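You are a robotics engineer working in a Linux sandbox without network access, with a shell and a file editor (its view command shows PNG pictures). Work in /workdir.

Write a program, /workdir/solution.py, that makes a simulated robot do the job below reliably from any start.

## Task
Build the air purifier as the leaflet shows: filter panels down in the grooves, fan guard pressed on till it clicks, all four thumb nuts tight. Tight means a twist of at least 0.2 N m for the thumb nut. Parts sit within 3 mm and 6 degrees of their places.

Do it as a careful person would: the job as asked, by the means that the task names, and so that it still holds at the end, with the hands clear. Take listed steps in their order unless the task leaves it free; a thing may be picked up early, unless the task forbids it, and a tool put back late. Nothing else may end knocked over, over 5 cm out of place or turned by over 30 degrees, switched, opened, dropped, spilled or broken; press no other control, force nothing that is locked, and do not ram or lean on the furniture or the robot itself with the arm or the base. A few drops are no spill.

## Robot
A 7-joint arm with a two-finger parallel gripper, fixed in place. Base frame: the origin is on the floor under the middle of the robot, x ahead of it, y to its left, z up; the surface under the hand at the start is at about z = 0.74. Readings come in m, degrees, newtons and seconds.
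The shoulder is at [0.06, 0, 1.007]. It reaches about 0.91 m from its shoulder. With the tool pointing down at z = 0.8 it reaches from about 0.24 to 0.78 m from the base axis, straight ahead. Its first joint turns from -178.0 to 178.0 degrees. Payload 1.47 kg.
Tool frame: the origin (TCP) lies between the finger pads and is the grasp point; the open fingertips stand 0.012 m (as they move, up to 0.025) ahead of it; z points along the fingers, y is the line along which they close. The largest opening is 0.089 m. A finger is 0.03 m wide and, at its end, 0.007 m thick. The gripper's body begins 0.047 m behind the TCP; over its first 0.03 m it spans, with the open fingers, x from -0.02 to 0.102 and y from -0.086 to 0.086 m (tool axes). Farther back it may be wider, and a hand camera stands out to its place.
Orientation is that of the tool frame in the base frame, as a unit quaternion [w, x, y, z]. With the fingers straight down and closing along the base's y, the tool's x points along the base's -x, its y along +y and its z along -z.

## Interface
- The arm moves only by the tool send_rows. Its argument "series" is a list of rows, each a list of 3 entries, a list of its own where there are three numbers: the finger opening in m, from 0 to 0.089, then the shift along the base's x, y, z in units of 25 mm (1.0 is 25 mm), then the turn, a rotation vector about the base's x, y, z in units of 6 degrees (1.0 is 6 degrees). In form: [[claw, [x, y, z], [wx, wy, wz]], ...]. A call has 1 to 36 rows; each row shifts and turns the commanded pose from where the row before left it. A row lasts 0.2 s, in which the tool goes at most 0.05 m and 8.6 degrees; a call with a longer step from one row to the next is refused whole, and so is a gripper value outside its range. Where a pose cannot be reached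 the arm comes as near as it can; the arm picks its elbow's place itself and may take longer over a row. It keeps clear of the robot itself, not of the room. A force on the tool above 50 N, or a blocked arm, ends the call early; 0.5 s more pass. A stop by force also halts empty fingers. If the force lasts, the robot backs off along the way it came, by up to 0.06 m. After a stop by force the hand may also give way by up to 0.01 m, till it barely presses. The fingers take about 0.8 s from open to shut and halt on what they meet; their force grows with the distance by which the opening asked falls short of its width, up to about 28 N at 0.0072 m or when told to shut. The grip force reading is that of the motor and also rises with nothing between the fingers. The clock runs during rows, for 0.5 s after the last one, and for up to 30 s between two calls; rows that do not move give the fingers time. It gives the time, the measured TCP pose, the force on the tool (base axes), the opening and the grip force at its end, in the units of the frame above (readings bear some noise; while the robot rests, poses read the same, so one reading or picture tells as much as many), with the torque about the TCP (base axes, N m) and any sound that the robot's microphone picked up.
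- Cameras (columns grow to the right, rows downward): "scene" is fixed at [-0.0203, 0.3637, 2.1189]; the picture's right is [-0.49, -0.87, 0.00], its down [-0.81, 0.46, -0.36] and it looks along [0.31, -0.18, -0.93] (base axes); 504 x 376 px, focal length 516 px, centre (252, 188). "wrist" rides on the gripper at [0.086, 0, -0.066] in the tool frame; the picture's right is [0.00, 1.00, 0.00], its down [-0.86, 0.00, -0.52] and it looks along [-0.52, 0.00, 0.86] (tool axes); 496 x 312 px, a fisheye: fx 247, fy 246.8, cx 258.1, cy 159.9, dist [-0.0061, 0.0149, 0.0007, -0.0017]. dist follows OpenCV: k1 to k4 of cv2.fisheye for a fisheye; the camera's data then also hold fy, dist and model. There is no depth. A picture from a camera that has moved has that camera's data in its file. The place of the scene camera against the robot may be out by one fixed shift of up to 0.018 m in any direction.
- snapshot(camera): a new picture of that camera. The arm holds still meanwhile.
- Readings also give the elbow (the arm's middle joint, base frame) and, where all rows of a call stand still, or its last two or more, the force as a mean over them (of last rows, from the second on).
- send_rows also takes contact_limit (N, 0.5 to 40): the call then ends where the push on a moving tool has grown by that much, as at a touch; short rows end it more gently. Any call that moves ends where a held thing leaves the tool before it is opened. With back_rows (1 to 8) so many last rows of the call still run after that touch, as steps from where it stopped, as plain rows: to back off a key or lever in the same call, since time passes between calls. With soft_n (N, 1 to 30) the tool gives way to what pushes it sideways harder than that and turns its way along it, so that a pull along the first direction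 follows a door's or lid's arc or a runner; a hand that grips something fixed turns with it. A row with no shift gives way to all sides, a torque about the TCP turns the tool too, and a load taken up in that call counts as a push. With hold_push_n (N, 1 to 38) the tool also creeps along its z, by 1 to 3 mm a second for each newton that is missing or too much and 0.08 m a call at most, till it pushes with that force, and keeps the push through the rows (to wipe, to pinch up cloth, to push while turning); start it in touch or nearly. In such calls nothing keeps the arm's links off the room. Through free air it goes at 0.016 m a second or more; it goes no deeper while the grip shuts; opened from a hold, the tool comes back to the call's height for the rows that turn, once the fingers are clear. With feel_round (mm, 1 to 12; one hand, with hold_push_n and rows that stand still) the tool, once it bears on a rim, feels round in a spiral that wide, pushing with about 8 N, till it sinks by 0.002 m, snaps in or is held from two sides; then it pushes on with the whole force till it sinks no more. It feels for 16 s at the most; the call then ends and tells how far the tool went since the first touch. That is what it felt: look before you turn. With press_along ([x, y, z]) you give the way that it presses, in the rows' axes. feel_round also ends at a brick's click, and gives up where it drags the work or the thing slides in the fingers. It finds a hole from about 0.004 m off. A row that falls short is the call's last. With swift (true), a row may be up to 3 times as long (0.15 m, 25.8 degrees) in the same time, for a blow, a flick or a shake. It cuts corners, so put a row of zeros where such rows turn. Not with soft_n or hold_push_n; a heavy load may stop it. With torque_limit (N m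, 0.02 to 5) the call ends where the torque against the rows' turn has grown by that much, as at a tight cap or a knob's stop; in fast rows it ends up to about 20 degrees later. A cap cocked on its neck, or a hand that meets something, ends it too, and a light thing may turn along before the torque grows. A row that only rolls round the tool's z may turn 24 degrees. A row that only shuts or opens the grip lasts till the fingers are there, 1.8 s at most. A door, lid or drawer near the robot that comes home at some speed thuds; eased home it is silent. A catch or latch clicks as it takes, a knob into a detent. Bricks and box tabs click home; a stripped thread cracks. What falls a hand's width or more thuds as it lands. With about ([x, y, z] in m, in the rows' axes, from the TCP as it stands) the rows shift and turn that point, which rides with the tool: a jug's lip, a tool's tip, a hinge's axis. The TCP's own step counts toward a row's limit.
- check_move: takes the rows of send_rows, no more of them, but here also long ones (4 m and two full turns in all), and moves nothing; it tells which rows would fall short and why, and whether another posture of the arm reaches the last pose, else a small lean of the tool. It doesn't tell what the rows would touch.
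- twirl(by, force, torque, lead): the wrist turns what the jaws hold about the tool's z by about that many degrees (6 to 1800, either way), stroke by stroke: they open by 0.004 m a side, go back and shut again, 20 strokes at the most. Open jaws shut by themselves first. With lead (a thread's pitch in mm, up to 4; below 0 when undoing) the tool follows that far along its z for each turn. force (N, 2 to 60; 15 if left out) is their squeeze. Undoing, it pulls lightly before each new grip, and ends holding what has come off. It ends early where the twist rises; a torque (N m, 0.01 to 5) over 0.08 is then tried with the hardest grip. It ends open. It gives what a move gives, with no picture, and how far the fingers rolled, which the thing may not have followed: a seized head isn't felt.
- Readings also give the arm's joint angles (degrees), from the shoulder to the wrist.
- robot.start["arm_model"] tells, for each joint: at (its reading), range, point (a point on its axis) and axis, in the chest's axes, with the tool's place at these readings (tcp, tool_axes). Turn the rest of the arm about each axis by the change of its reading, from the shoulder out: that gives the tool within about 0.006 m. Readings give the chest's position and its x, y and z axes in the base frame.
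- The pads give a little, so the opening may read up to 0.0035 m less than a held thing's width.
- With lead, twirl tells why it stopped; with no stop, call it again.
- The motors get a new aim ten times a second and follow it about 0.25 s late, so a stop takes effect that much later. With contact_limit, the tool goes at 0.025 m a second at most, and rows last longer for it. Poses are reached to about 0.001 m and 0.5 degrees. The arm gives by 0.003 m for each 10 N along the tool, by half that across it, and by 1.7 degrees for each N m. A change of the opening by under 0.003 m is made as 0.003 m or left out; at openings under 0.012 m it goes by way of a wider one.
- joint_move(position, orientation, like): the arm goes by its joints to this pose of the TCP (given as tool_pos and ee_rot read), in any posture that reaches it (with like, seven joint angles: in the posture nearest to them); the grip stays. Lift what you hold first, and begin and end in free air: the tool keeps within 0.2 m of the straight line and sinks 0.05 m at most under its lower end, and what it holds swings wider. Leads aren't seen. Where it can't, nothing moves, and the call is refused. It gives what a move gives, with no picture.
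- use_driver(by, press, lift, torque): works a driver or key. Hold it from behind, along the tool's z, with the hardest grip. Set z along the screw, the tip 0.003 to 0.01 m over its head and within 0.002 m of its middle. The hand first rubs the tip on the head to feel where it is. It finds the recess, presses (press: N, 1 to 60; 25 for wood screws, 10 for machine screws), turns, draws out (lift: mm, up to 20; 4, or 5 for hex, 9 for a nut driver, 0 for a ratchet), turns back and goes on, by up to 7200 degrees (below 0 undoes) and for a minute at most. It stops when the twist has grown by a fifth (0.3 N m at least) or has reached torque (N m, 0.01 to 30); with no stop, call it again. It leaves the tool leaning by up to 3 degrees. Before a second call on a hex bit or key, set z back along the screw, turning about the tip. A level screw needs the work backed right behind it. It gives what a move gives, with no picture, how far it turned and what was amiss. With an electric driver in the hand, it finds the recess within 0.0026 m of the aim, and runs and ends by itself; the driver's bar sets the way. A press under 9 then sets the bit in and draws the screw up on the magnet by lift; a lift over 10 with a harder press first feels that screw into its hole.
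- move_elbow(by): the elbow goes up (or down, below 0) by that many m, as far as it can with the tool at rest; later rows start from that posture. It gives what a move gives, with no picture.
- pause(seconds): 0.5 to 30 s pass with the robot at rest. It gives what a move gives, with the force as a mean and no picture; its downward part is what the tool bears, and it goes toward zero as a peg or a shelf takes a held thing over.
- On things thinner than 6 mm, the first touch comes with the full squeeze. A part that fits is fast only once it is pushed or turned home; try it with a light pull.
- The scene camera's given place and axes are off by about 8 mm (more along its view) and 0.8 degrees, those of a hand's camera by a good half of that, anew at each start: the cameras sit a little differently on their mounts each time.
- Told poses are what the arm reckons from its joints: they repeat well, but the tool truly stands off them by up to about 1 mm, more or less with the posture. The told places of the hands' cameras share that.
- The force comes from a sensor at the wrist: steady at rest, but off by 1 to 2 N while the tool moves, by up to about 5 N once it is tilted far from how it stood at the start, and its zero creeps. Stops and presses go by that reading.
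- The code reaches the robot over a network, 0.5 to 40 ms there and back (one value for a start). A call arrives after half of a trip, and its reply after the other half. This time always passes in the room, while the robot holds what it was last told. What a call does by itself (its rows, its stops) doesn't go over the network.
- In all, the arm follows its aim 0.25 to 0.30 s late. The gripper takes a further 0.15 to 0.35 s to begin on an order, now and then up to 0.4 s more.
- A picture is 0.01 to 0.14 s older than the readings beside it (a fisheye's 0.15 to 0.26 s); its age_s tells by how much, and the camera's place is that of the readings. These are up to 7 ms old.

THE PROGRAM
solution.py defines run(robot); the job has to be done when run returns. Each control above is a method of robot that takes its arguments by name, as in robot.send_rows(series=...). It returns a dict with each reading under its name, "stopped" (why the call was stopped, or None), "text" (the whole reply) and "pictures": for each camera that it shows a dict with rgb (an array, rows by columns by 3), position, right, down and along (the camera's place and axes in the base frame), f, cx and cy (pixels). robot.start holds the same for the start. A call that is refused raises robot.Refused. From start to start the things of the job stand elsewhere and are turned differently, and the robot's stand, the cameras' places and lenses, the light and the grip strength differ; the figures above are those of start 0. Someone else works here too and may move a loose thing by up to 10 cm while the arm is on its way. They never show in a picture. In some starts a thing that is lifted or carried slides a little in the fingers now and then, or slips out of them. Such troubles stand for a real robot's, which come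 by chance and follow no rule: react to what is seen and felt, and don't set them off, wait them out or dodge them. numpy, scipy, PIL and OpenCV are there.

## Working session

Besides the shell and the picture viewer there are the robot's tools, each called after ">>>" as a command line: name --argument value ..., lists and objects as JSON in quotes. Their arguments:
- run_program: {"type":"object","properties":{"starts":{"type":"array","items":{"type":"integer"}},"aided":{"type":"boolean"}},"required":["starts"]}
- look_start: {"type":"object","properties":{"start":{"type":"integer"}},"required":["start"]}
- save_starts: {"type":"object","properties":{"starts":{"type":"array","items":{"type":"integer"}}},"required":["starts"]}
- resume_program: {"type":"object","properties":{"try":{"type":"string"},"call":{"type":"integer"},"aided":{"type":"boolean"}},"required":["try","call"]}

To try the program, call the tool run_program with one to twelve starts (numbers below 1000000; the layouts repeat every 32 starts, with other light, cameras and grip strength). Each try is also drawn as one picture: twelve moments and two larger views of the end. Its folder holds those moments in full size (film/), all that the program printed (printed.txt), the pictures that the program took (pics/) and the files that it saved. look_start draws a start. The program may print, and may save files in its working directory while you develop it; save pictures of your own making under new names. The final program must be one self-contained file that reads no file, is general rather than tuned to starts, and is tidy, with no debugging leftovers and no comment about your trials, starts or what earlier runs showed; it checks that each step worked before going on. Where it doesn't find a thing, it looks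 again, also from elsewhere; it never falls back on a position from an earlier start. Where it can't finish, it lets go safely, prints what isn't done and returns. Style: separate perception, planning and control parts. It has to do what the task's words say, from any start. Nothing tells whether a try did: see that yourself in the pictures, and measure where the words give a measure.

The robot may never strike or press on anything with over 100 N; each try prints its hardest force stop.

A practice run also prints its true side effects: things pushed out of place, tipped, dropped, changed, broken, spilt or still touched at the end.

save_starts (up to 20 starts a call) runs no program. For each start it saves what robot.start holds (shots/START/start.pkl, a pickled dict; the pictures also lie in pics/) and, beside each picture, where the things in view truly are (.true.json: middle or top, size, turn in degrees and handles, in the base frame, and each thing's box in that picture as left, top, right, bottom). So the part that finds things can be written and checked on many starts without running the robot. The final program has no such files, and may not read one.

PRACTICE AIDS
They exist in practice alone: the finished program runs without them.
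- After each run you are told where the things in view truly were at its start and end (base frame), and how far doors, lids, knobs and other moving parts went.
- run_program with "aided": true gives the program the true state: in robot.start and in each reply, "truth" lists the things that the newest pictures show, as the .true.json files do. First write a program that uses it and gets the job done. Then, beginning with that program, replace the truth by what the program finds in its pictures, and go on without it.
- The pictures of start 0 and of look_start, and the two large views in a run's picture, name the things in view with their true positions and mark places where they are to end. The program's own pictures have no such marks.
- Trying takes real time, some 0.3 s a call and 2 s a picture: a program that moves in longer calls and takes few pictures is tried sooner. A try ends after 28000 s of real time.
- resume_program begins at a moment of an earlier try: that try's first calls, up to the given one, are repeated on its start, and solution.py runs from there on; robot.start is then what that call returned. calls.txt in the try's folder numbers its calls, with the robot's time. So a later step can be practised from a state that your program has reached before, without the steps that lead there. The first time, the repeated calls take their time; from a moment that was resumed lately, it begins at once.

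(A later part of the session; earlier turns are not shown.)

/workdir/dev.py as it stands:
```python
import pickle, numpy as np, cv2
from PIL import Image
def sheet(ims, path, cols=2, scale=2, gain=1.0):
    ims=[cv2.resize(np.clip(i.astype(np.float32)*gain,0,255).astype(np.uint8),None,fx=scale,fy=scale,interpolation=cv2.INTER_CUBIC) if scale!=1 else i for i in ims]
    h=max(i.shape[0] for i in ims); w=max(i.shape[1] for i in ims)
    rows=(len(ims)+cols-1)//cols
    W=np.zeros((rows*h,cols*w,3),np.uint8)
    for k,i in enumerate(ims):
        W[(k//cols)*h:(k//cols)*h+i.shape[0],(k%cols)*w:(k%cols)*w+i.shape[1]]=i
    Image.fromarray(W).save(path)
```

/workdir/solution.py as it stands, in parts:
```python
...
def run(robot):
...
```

View /workdir/tmp/a.png

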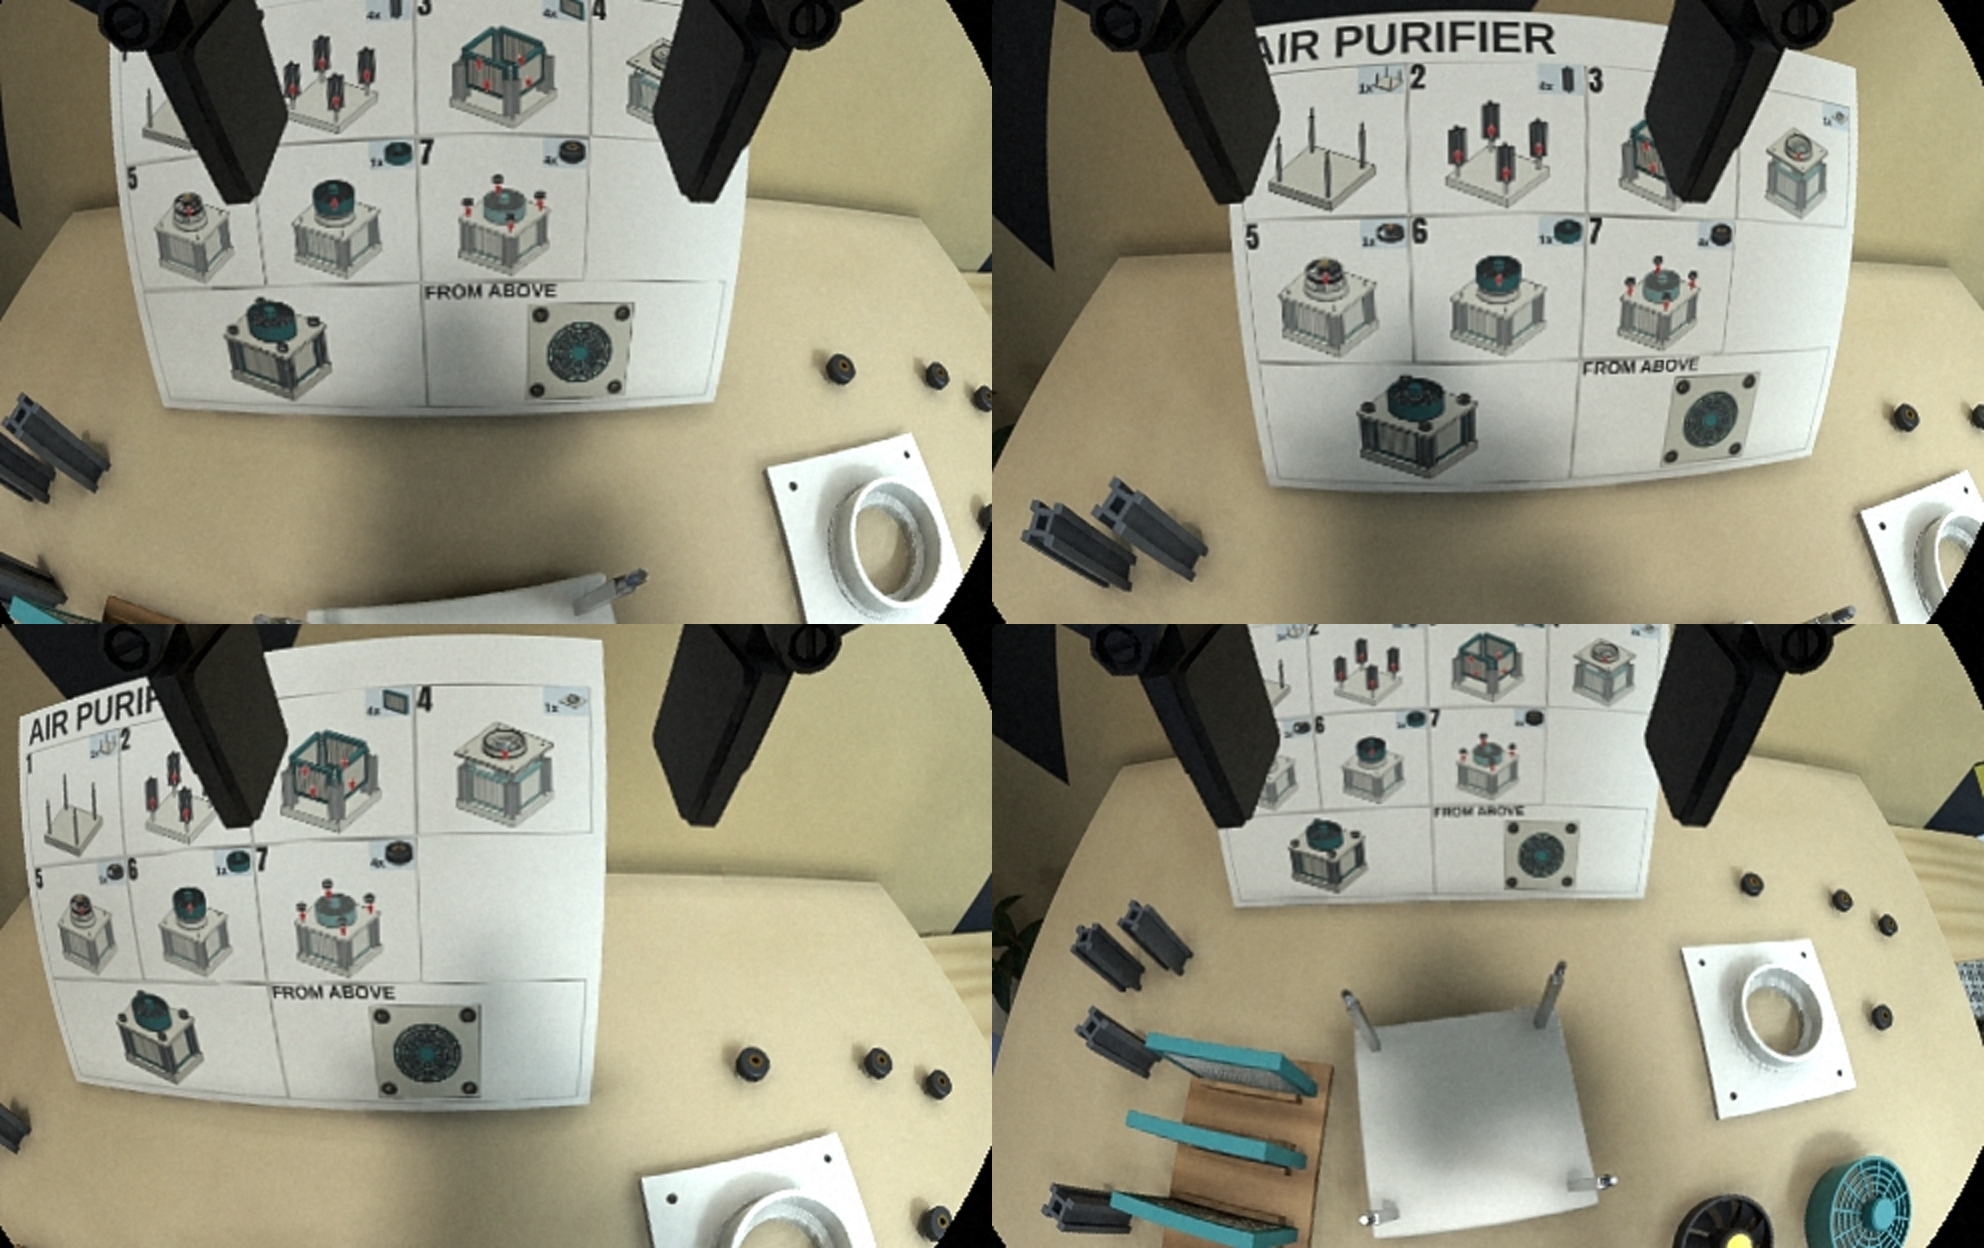

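View /workdir/tmp/b.png

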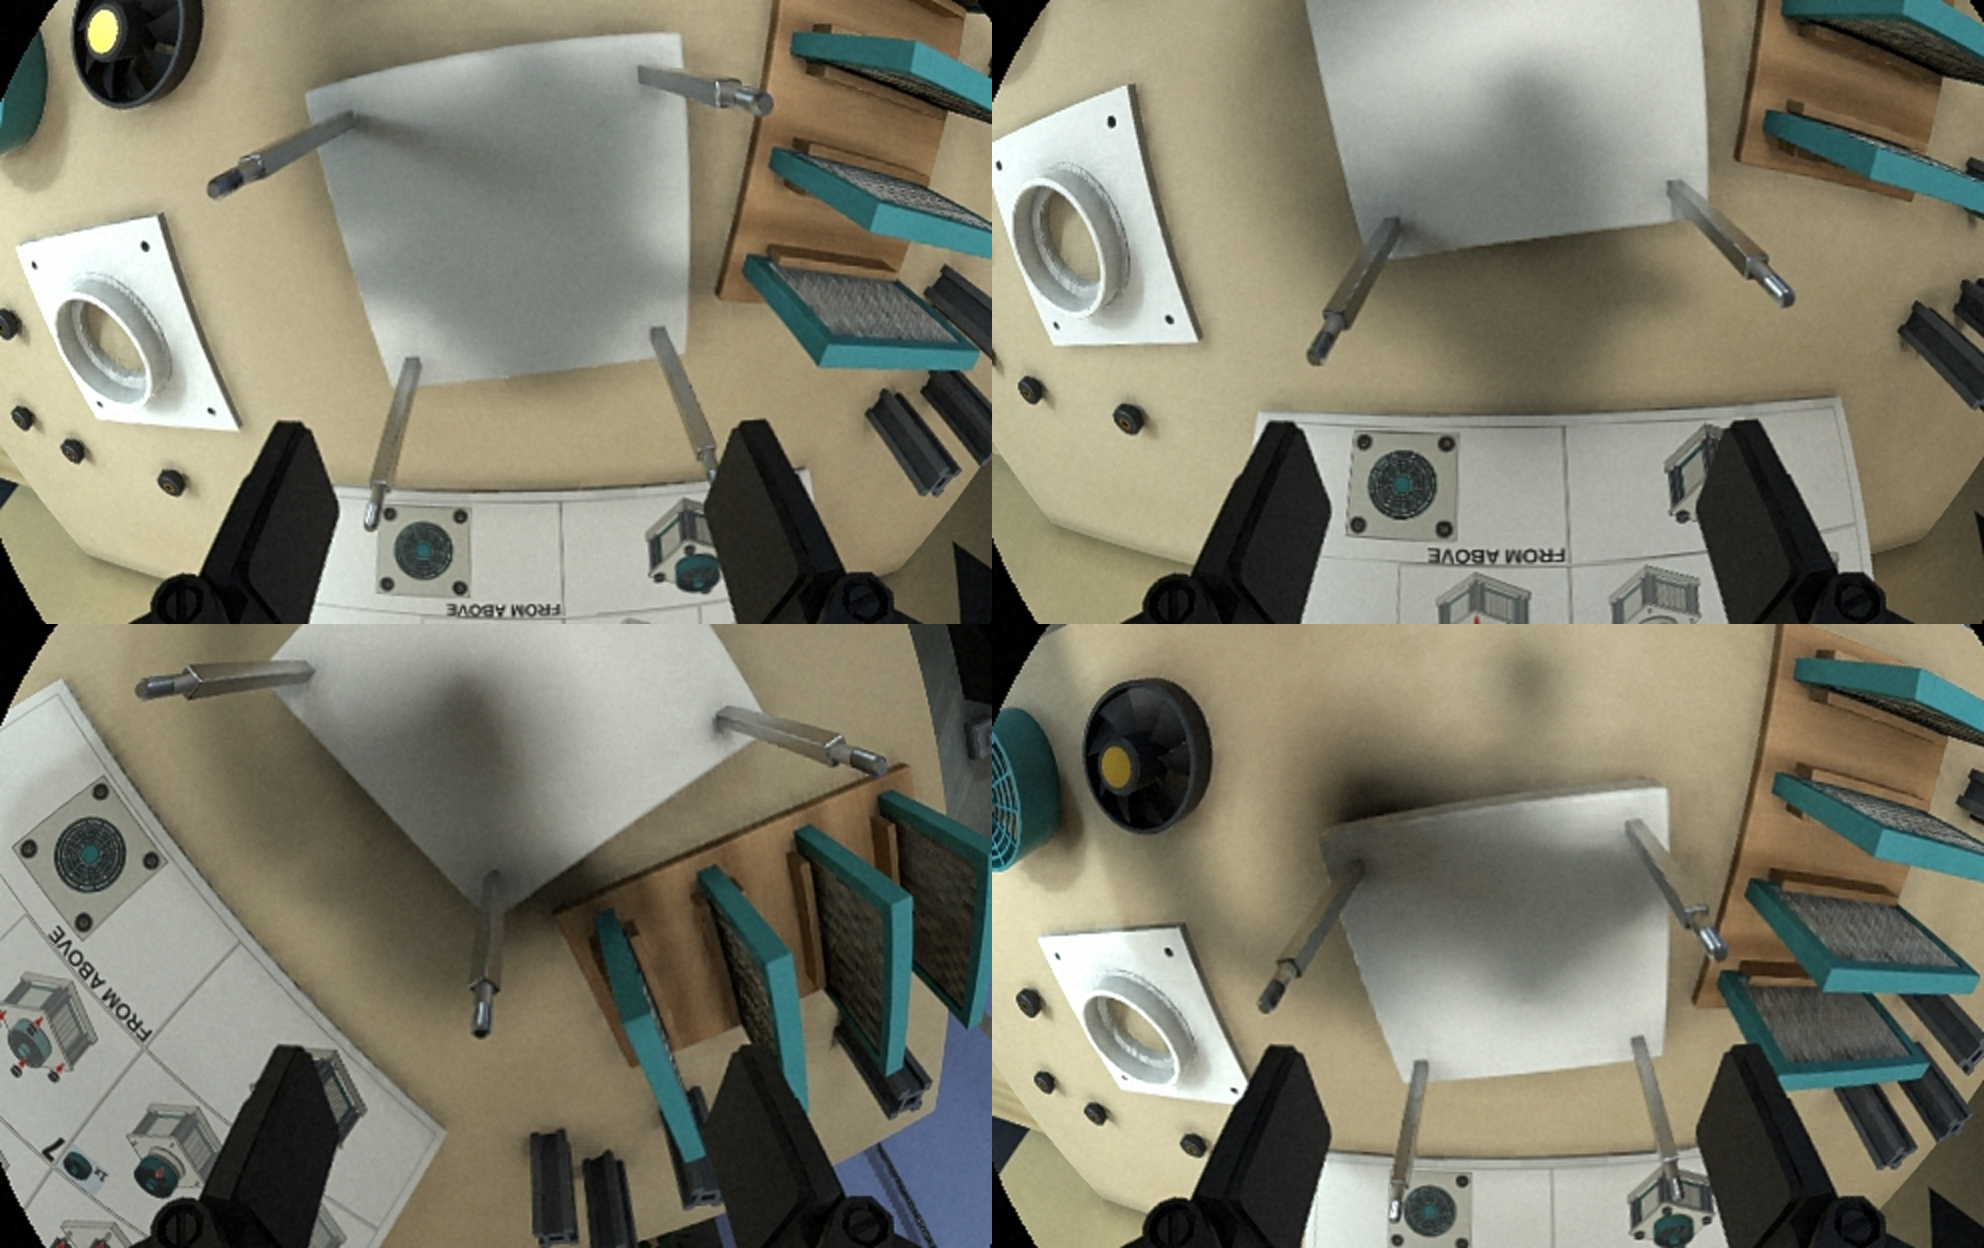

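View /workdir/tmp/c.png

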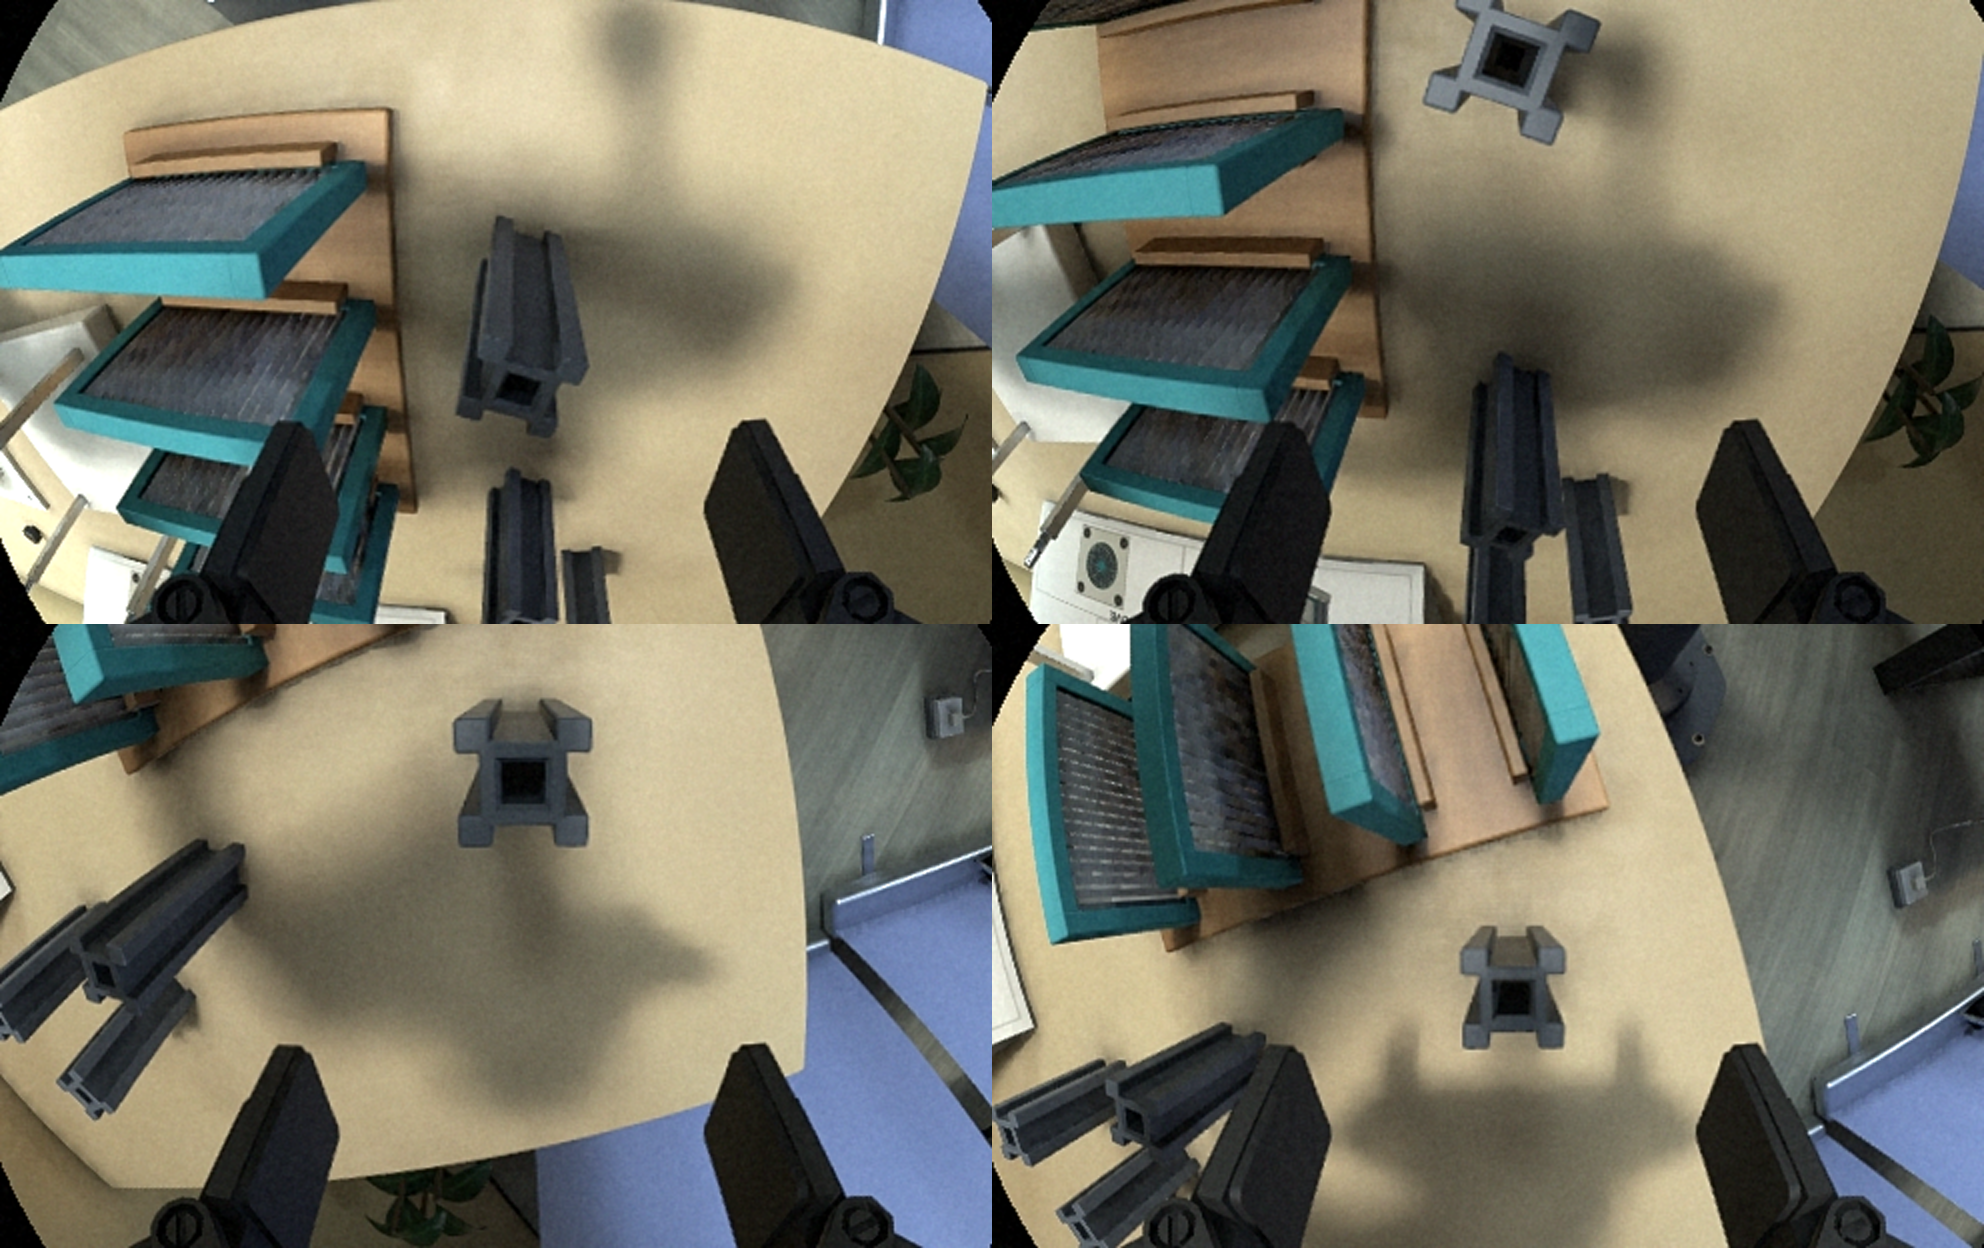

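```bash
cd /workdir; python3 -c "
from dev import *
L=pickle.load(open('runs/003_start9/log.pkl','rb'))
g=lambda i:L[i]['pictures']['wrist']['rgb']
sheet([g(21)[0:250,100:420],g(22)[0:250,100:420],g(25)[60:310,100:420],g(26)[30:280,100:420],g(27)[0:250,100:420],g(28)[60:310,100:420]],'tmp/a.png',3,2,1.0)
sheet([g(30)[0:250,176:496],g(31)[0:250,176:496],g(32)[60:310,176:496],cv2.resize(g(37)[130:230,195:323],None,fx=2.5,fy=2.5,interpolation=cv2.INTER_CUBIC)],'tmp/b.png',2,2,1.2)
"
```

```text
(no output)
```

View /workdir/tmp/a.png

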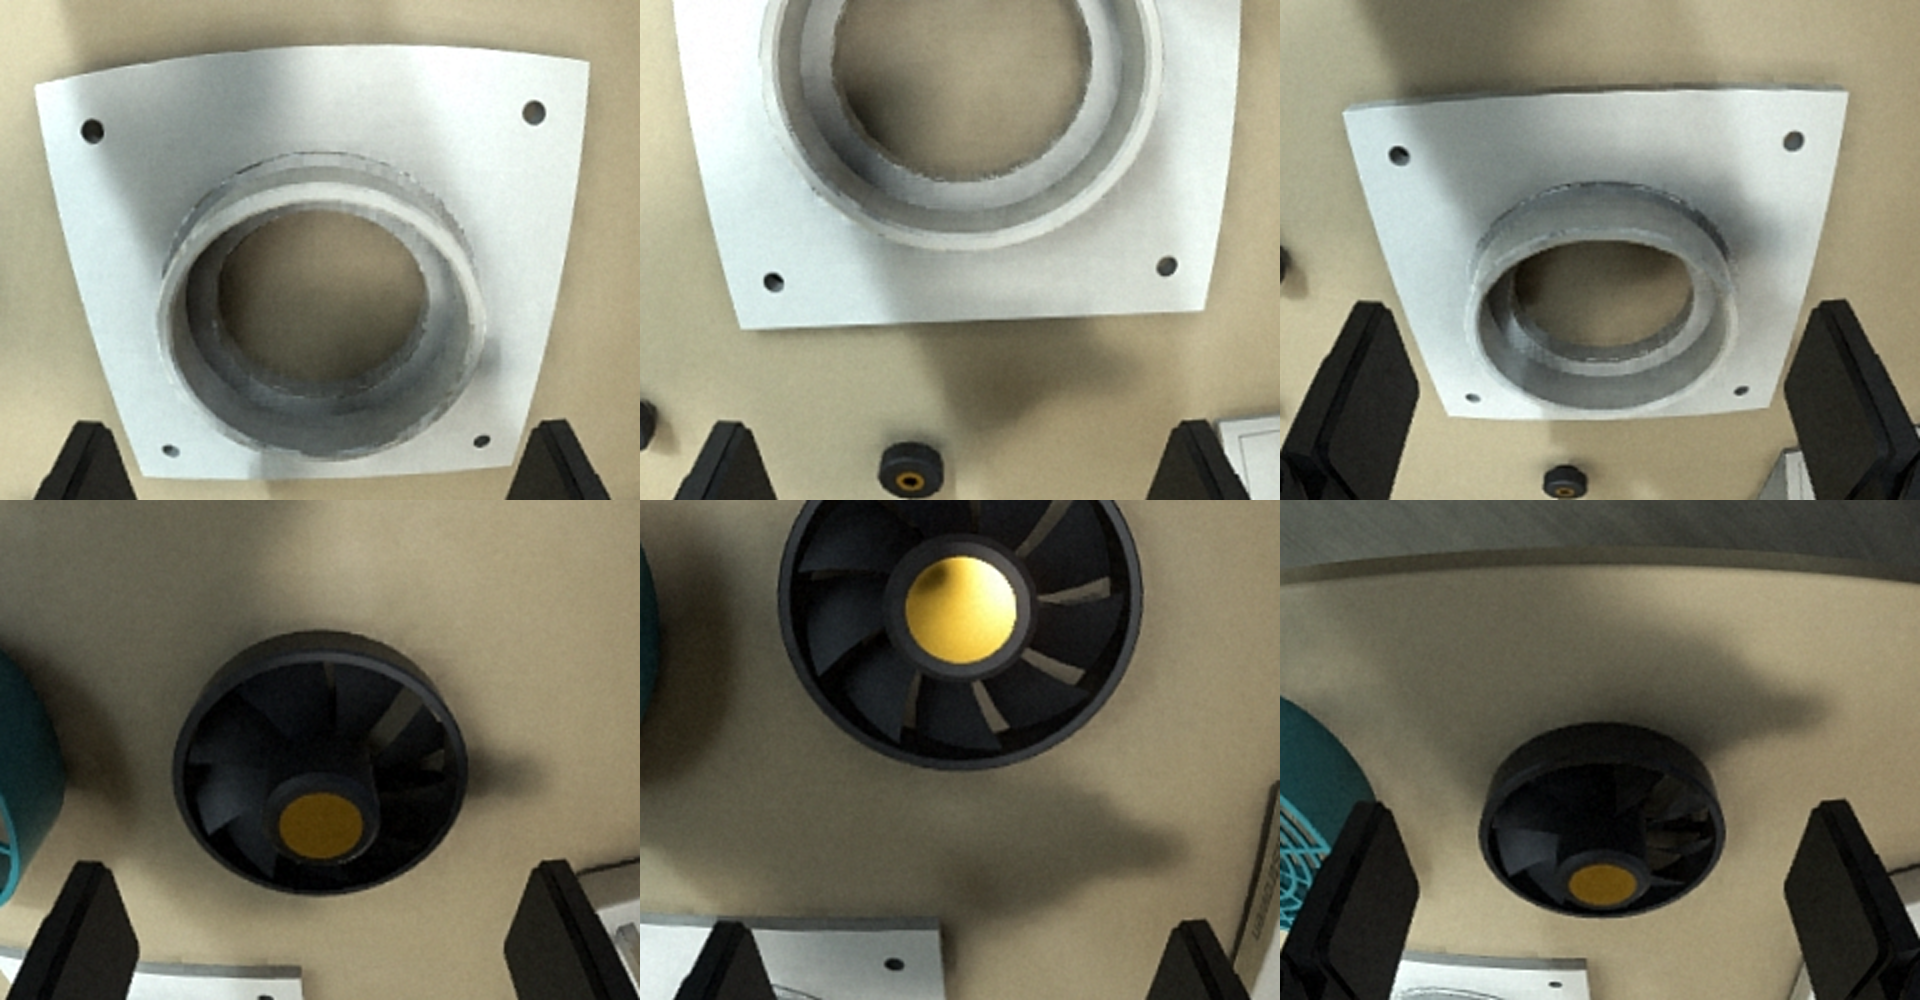

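View /workdir/tmp/b.png

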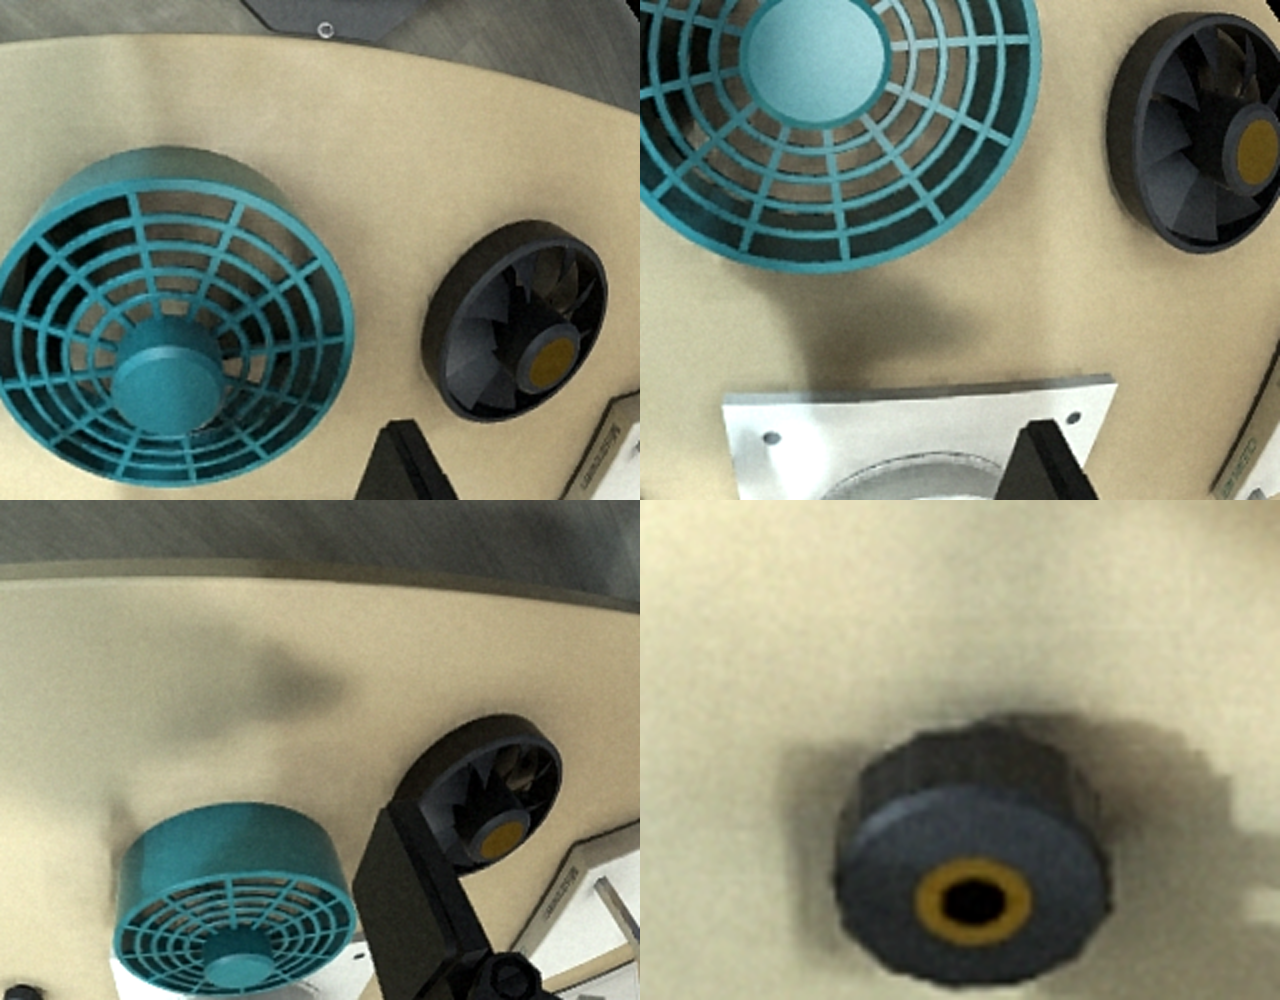

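```bash
cd /workdir
mkdir -p src exp
python3 -c "
from dev import *
S=[pickle.load(open(f'shots/{i}/start.pkl','rb')) for i in range(16)]
for s in S: 
    p=s['pictures']['wrist']; print(p['f'],p['fy'],p['cx'],p['cy'],p['dist'],s['width'], s['pictures']['scene']['f'], s['pictures']['scene']['rgb'].shape)
sheet([s['pictures']['wrist']['rgb'] for s in S],'tmp/a.png',4,1)
"
```

```text
247.0 246.8 258.1 159.9 [-0.0061  0.0149  0.0007 -0.0017] 0.0889 516.5 (376, 504, 3)
247.0 246.8 258.1 159.9 [-0.0061  0.0149  0.0007 -0.0017] 0.0888 516.5 (376, 504, 3)
247.0 246.8 258.1 159.9 [-0.0061  0.0149  0.0007 -0.0017] 0.0887 393.6 (376, 504, 3)
247.0 246.8 258.1 159.9 [-0.0061  0.0149  0.0007 -0.0017] 0.0887 325.7 (376, 504, 3)
247.0 246.8 258.1 159.9 [-0.0061  0.0149  0.0007 -0.0017] 0.0887 412.6 (376, 504, 3)
247.0 246.8 258.1 159.9 [-0.0061  0.0149  0.0007 -0.0017] 0.0887 357.2 (376, 504, 3)
247.0 246.8 258.1 159.9 [-0.0061  0.0149  0.0007 -0.0017] 0.0889 516.1 (376, 504, 3)
247.0 246.8 258.1 159.9 [-0.0061  0.0149  0.0007 -0.0017] 0.0889 386.2 (376, 504, 3)
247.0 246.8 258.1 159.9 [-0.0061  0.0149  0.0007 -0.0017] 0.0888 516.5 (376, 504, 3)
247.0 246.8 258.1 159.9 [-0.0061  0.0149  0.0007 -0.0017] 0.0887 473.3 (376, 504, 3)
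247.0 246.8 258.1 159.9 [-0.0061  0.0149  0.0007 -0.0017] 0.0889 471.4 (376, 504, 3)
247.0 246.8 258.1 159.9 [-0.0061  0.0149  0.0007 -0.0017] 0.0888 358.7 (376, 504, 3)
247.0 246.8 258.1 159.9 [-0.0061  0.0149  0.0007 -0.0017] 0.0887 433.4 (376, 504, 3)
247.0 246.8 258.1 159.9 [-0.0061  0.0149  0.0007 -0.0017] 0.0887 356.5 (376, 504, 3)
247.0 246.8 258.1 159.9 [-0.0061  0.0149  0.0007 -0.0017] 0.0889 396.8 (376, 504, 3)
247.0 246.8 258.1 159.9 [-0.0061  0.0149  0.0007 -0.0017] 0.0888 383.2 (376, 504, 3)
```

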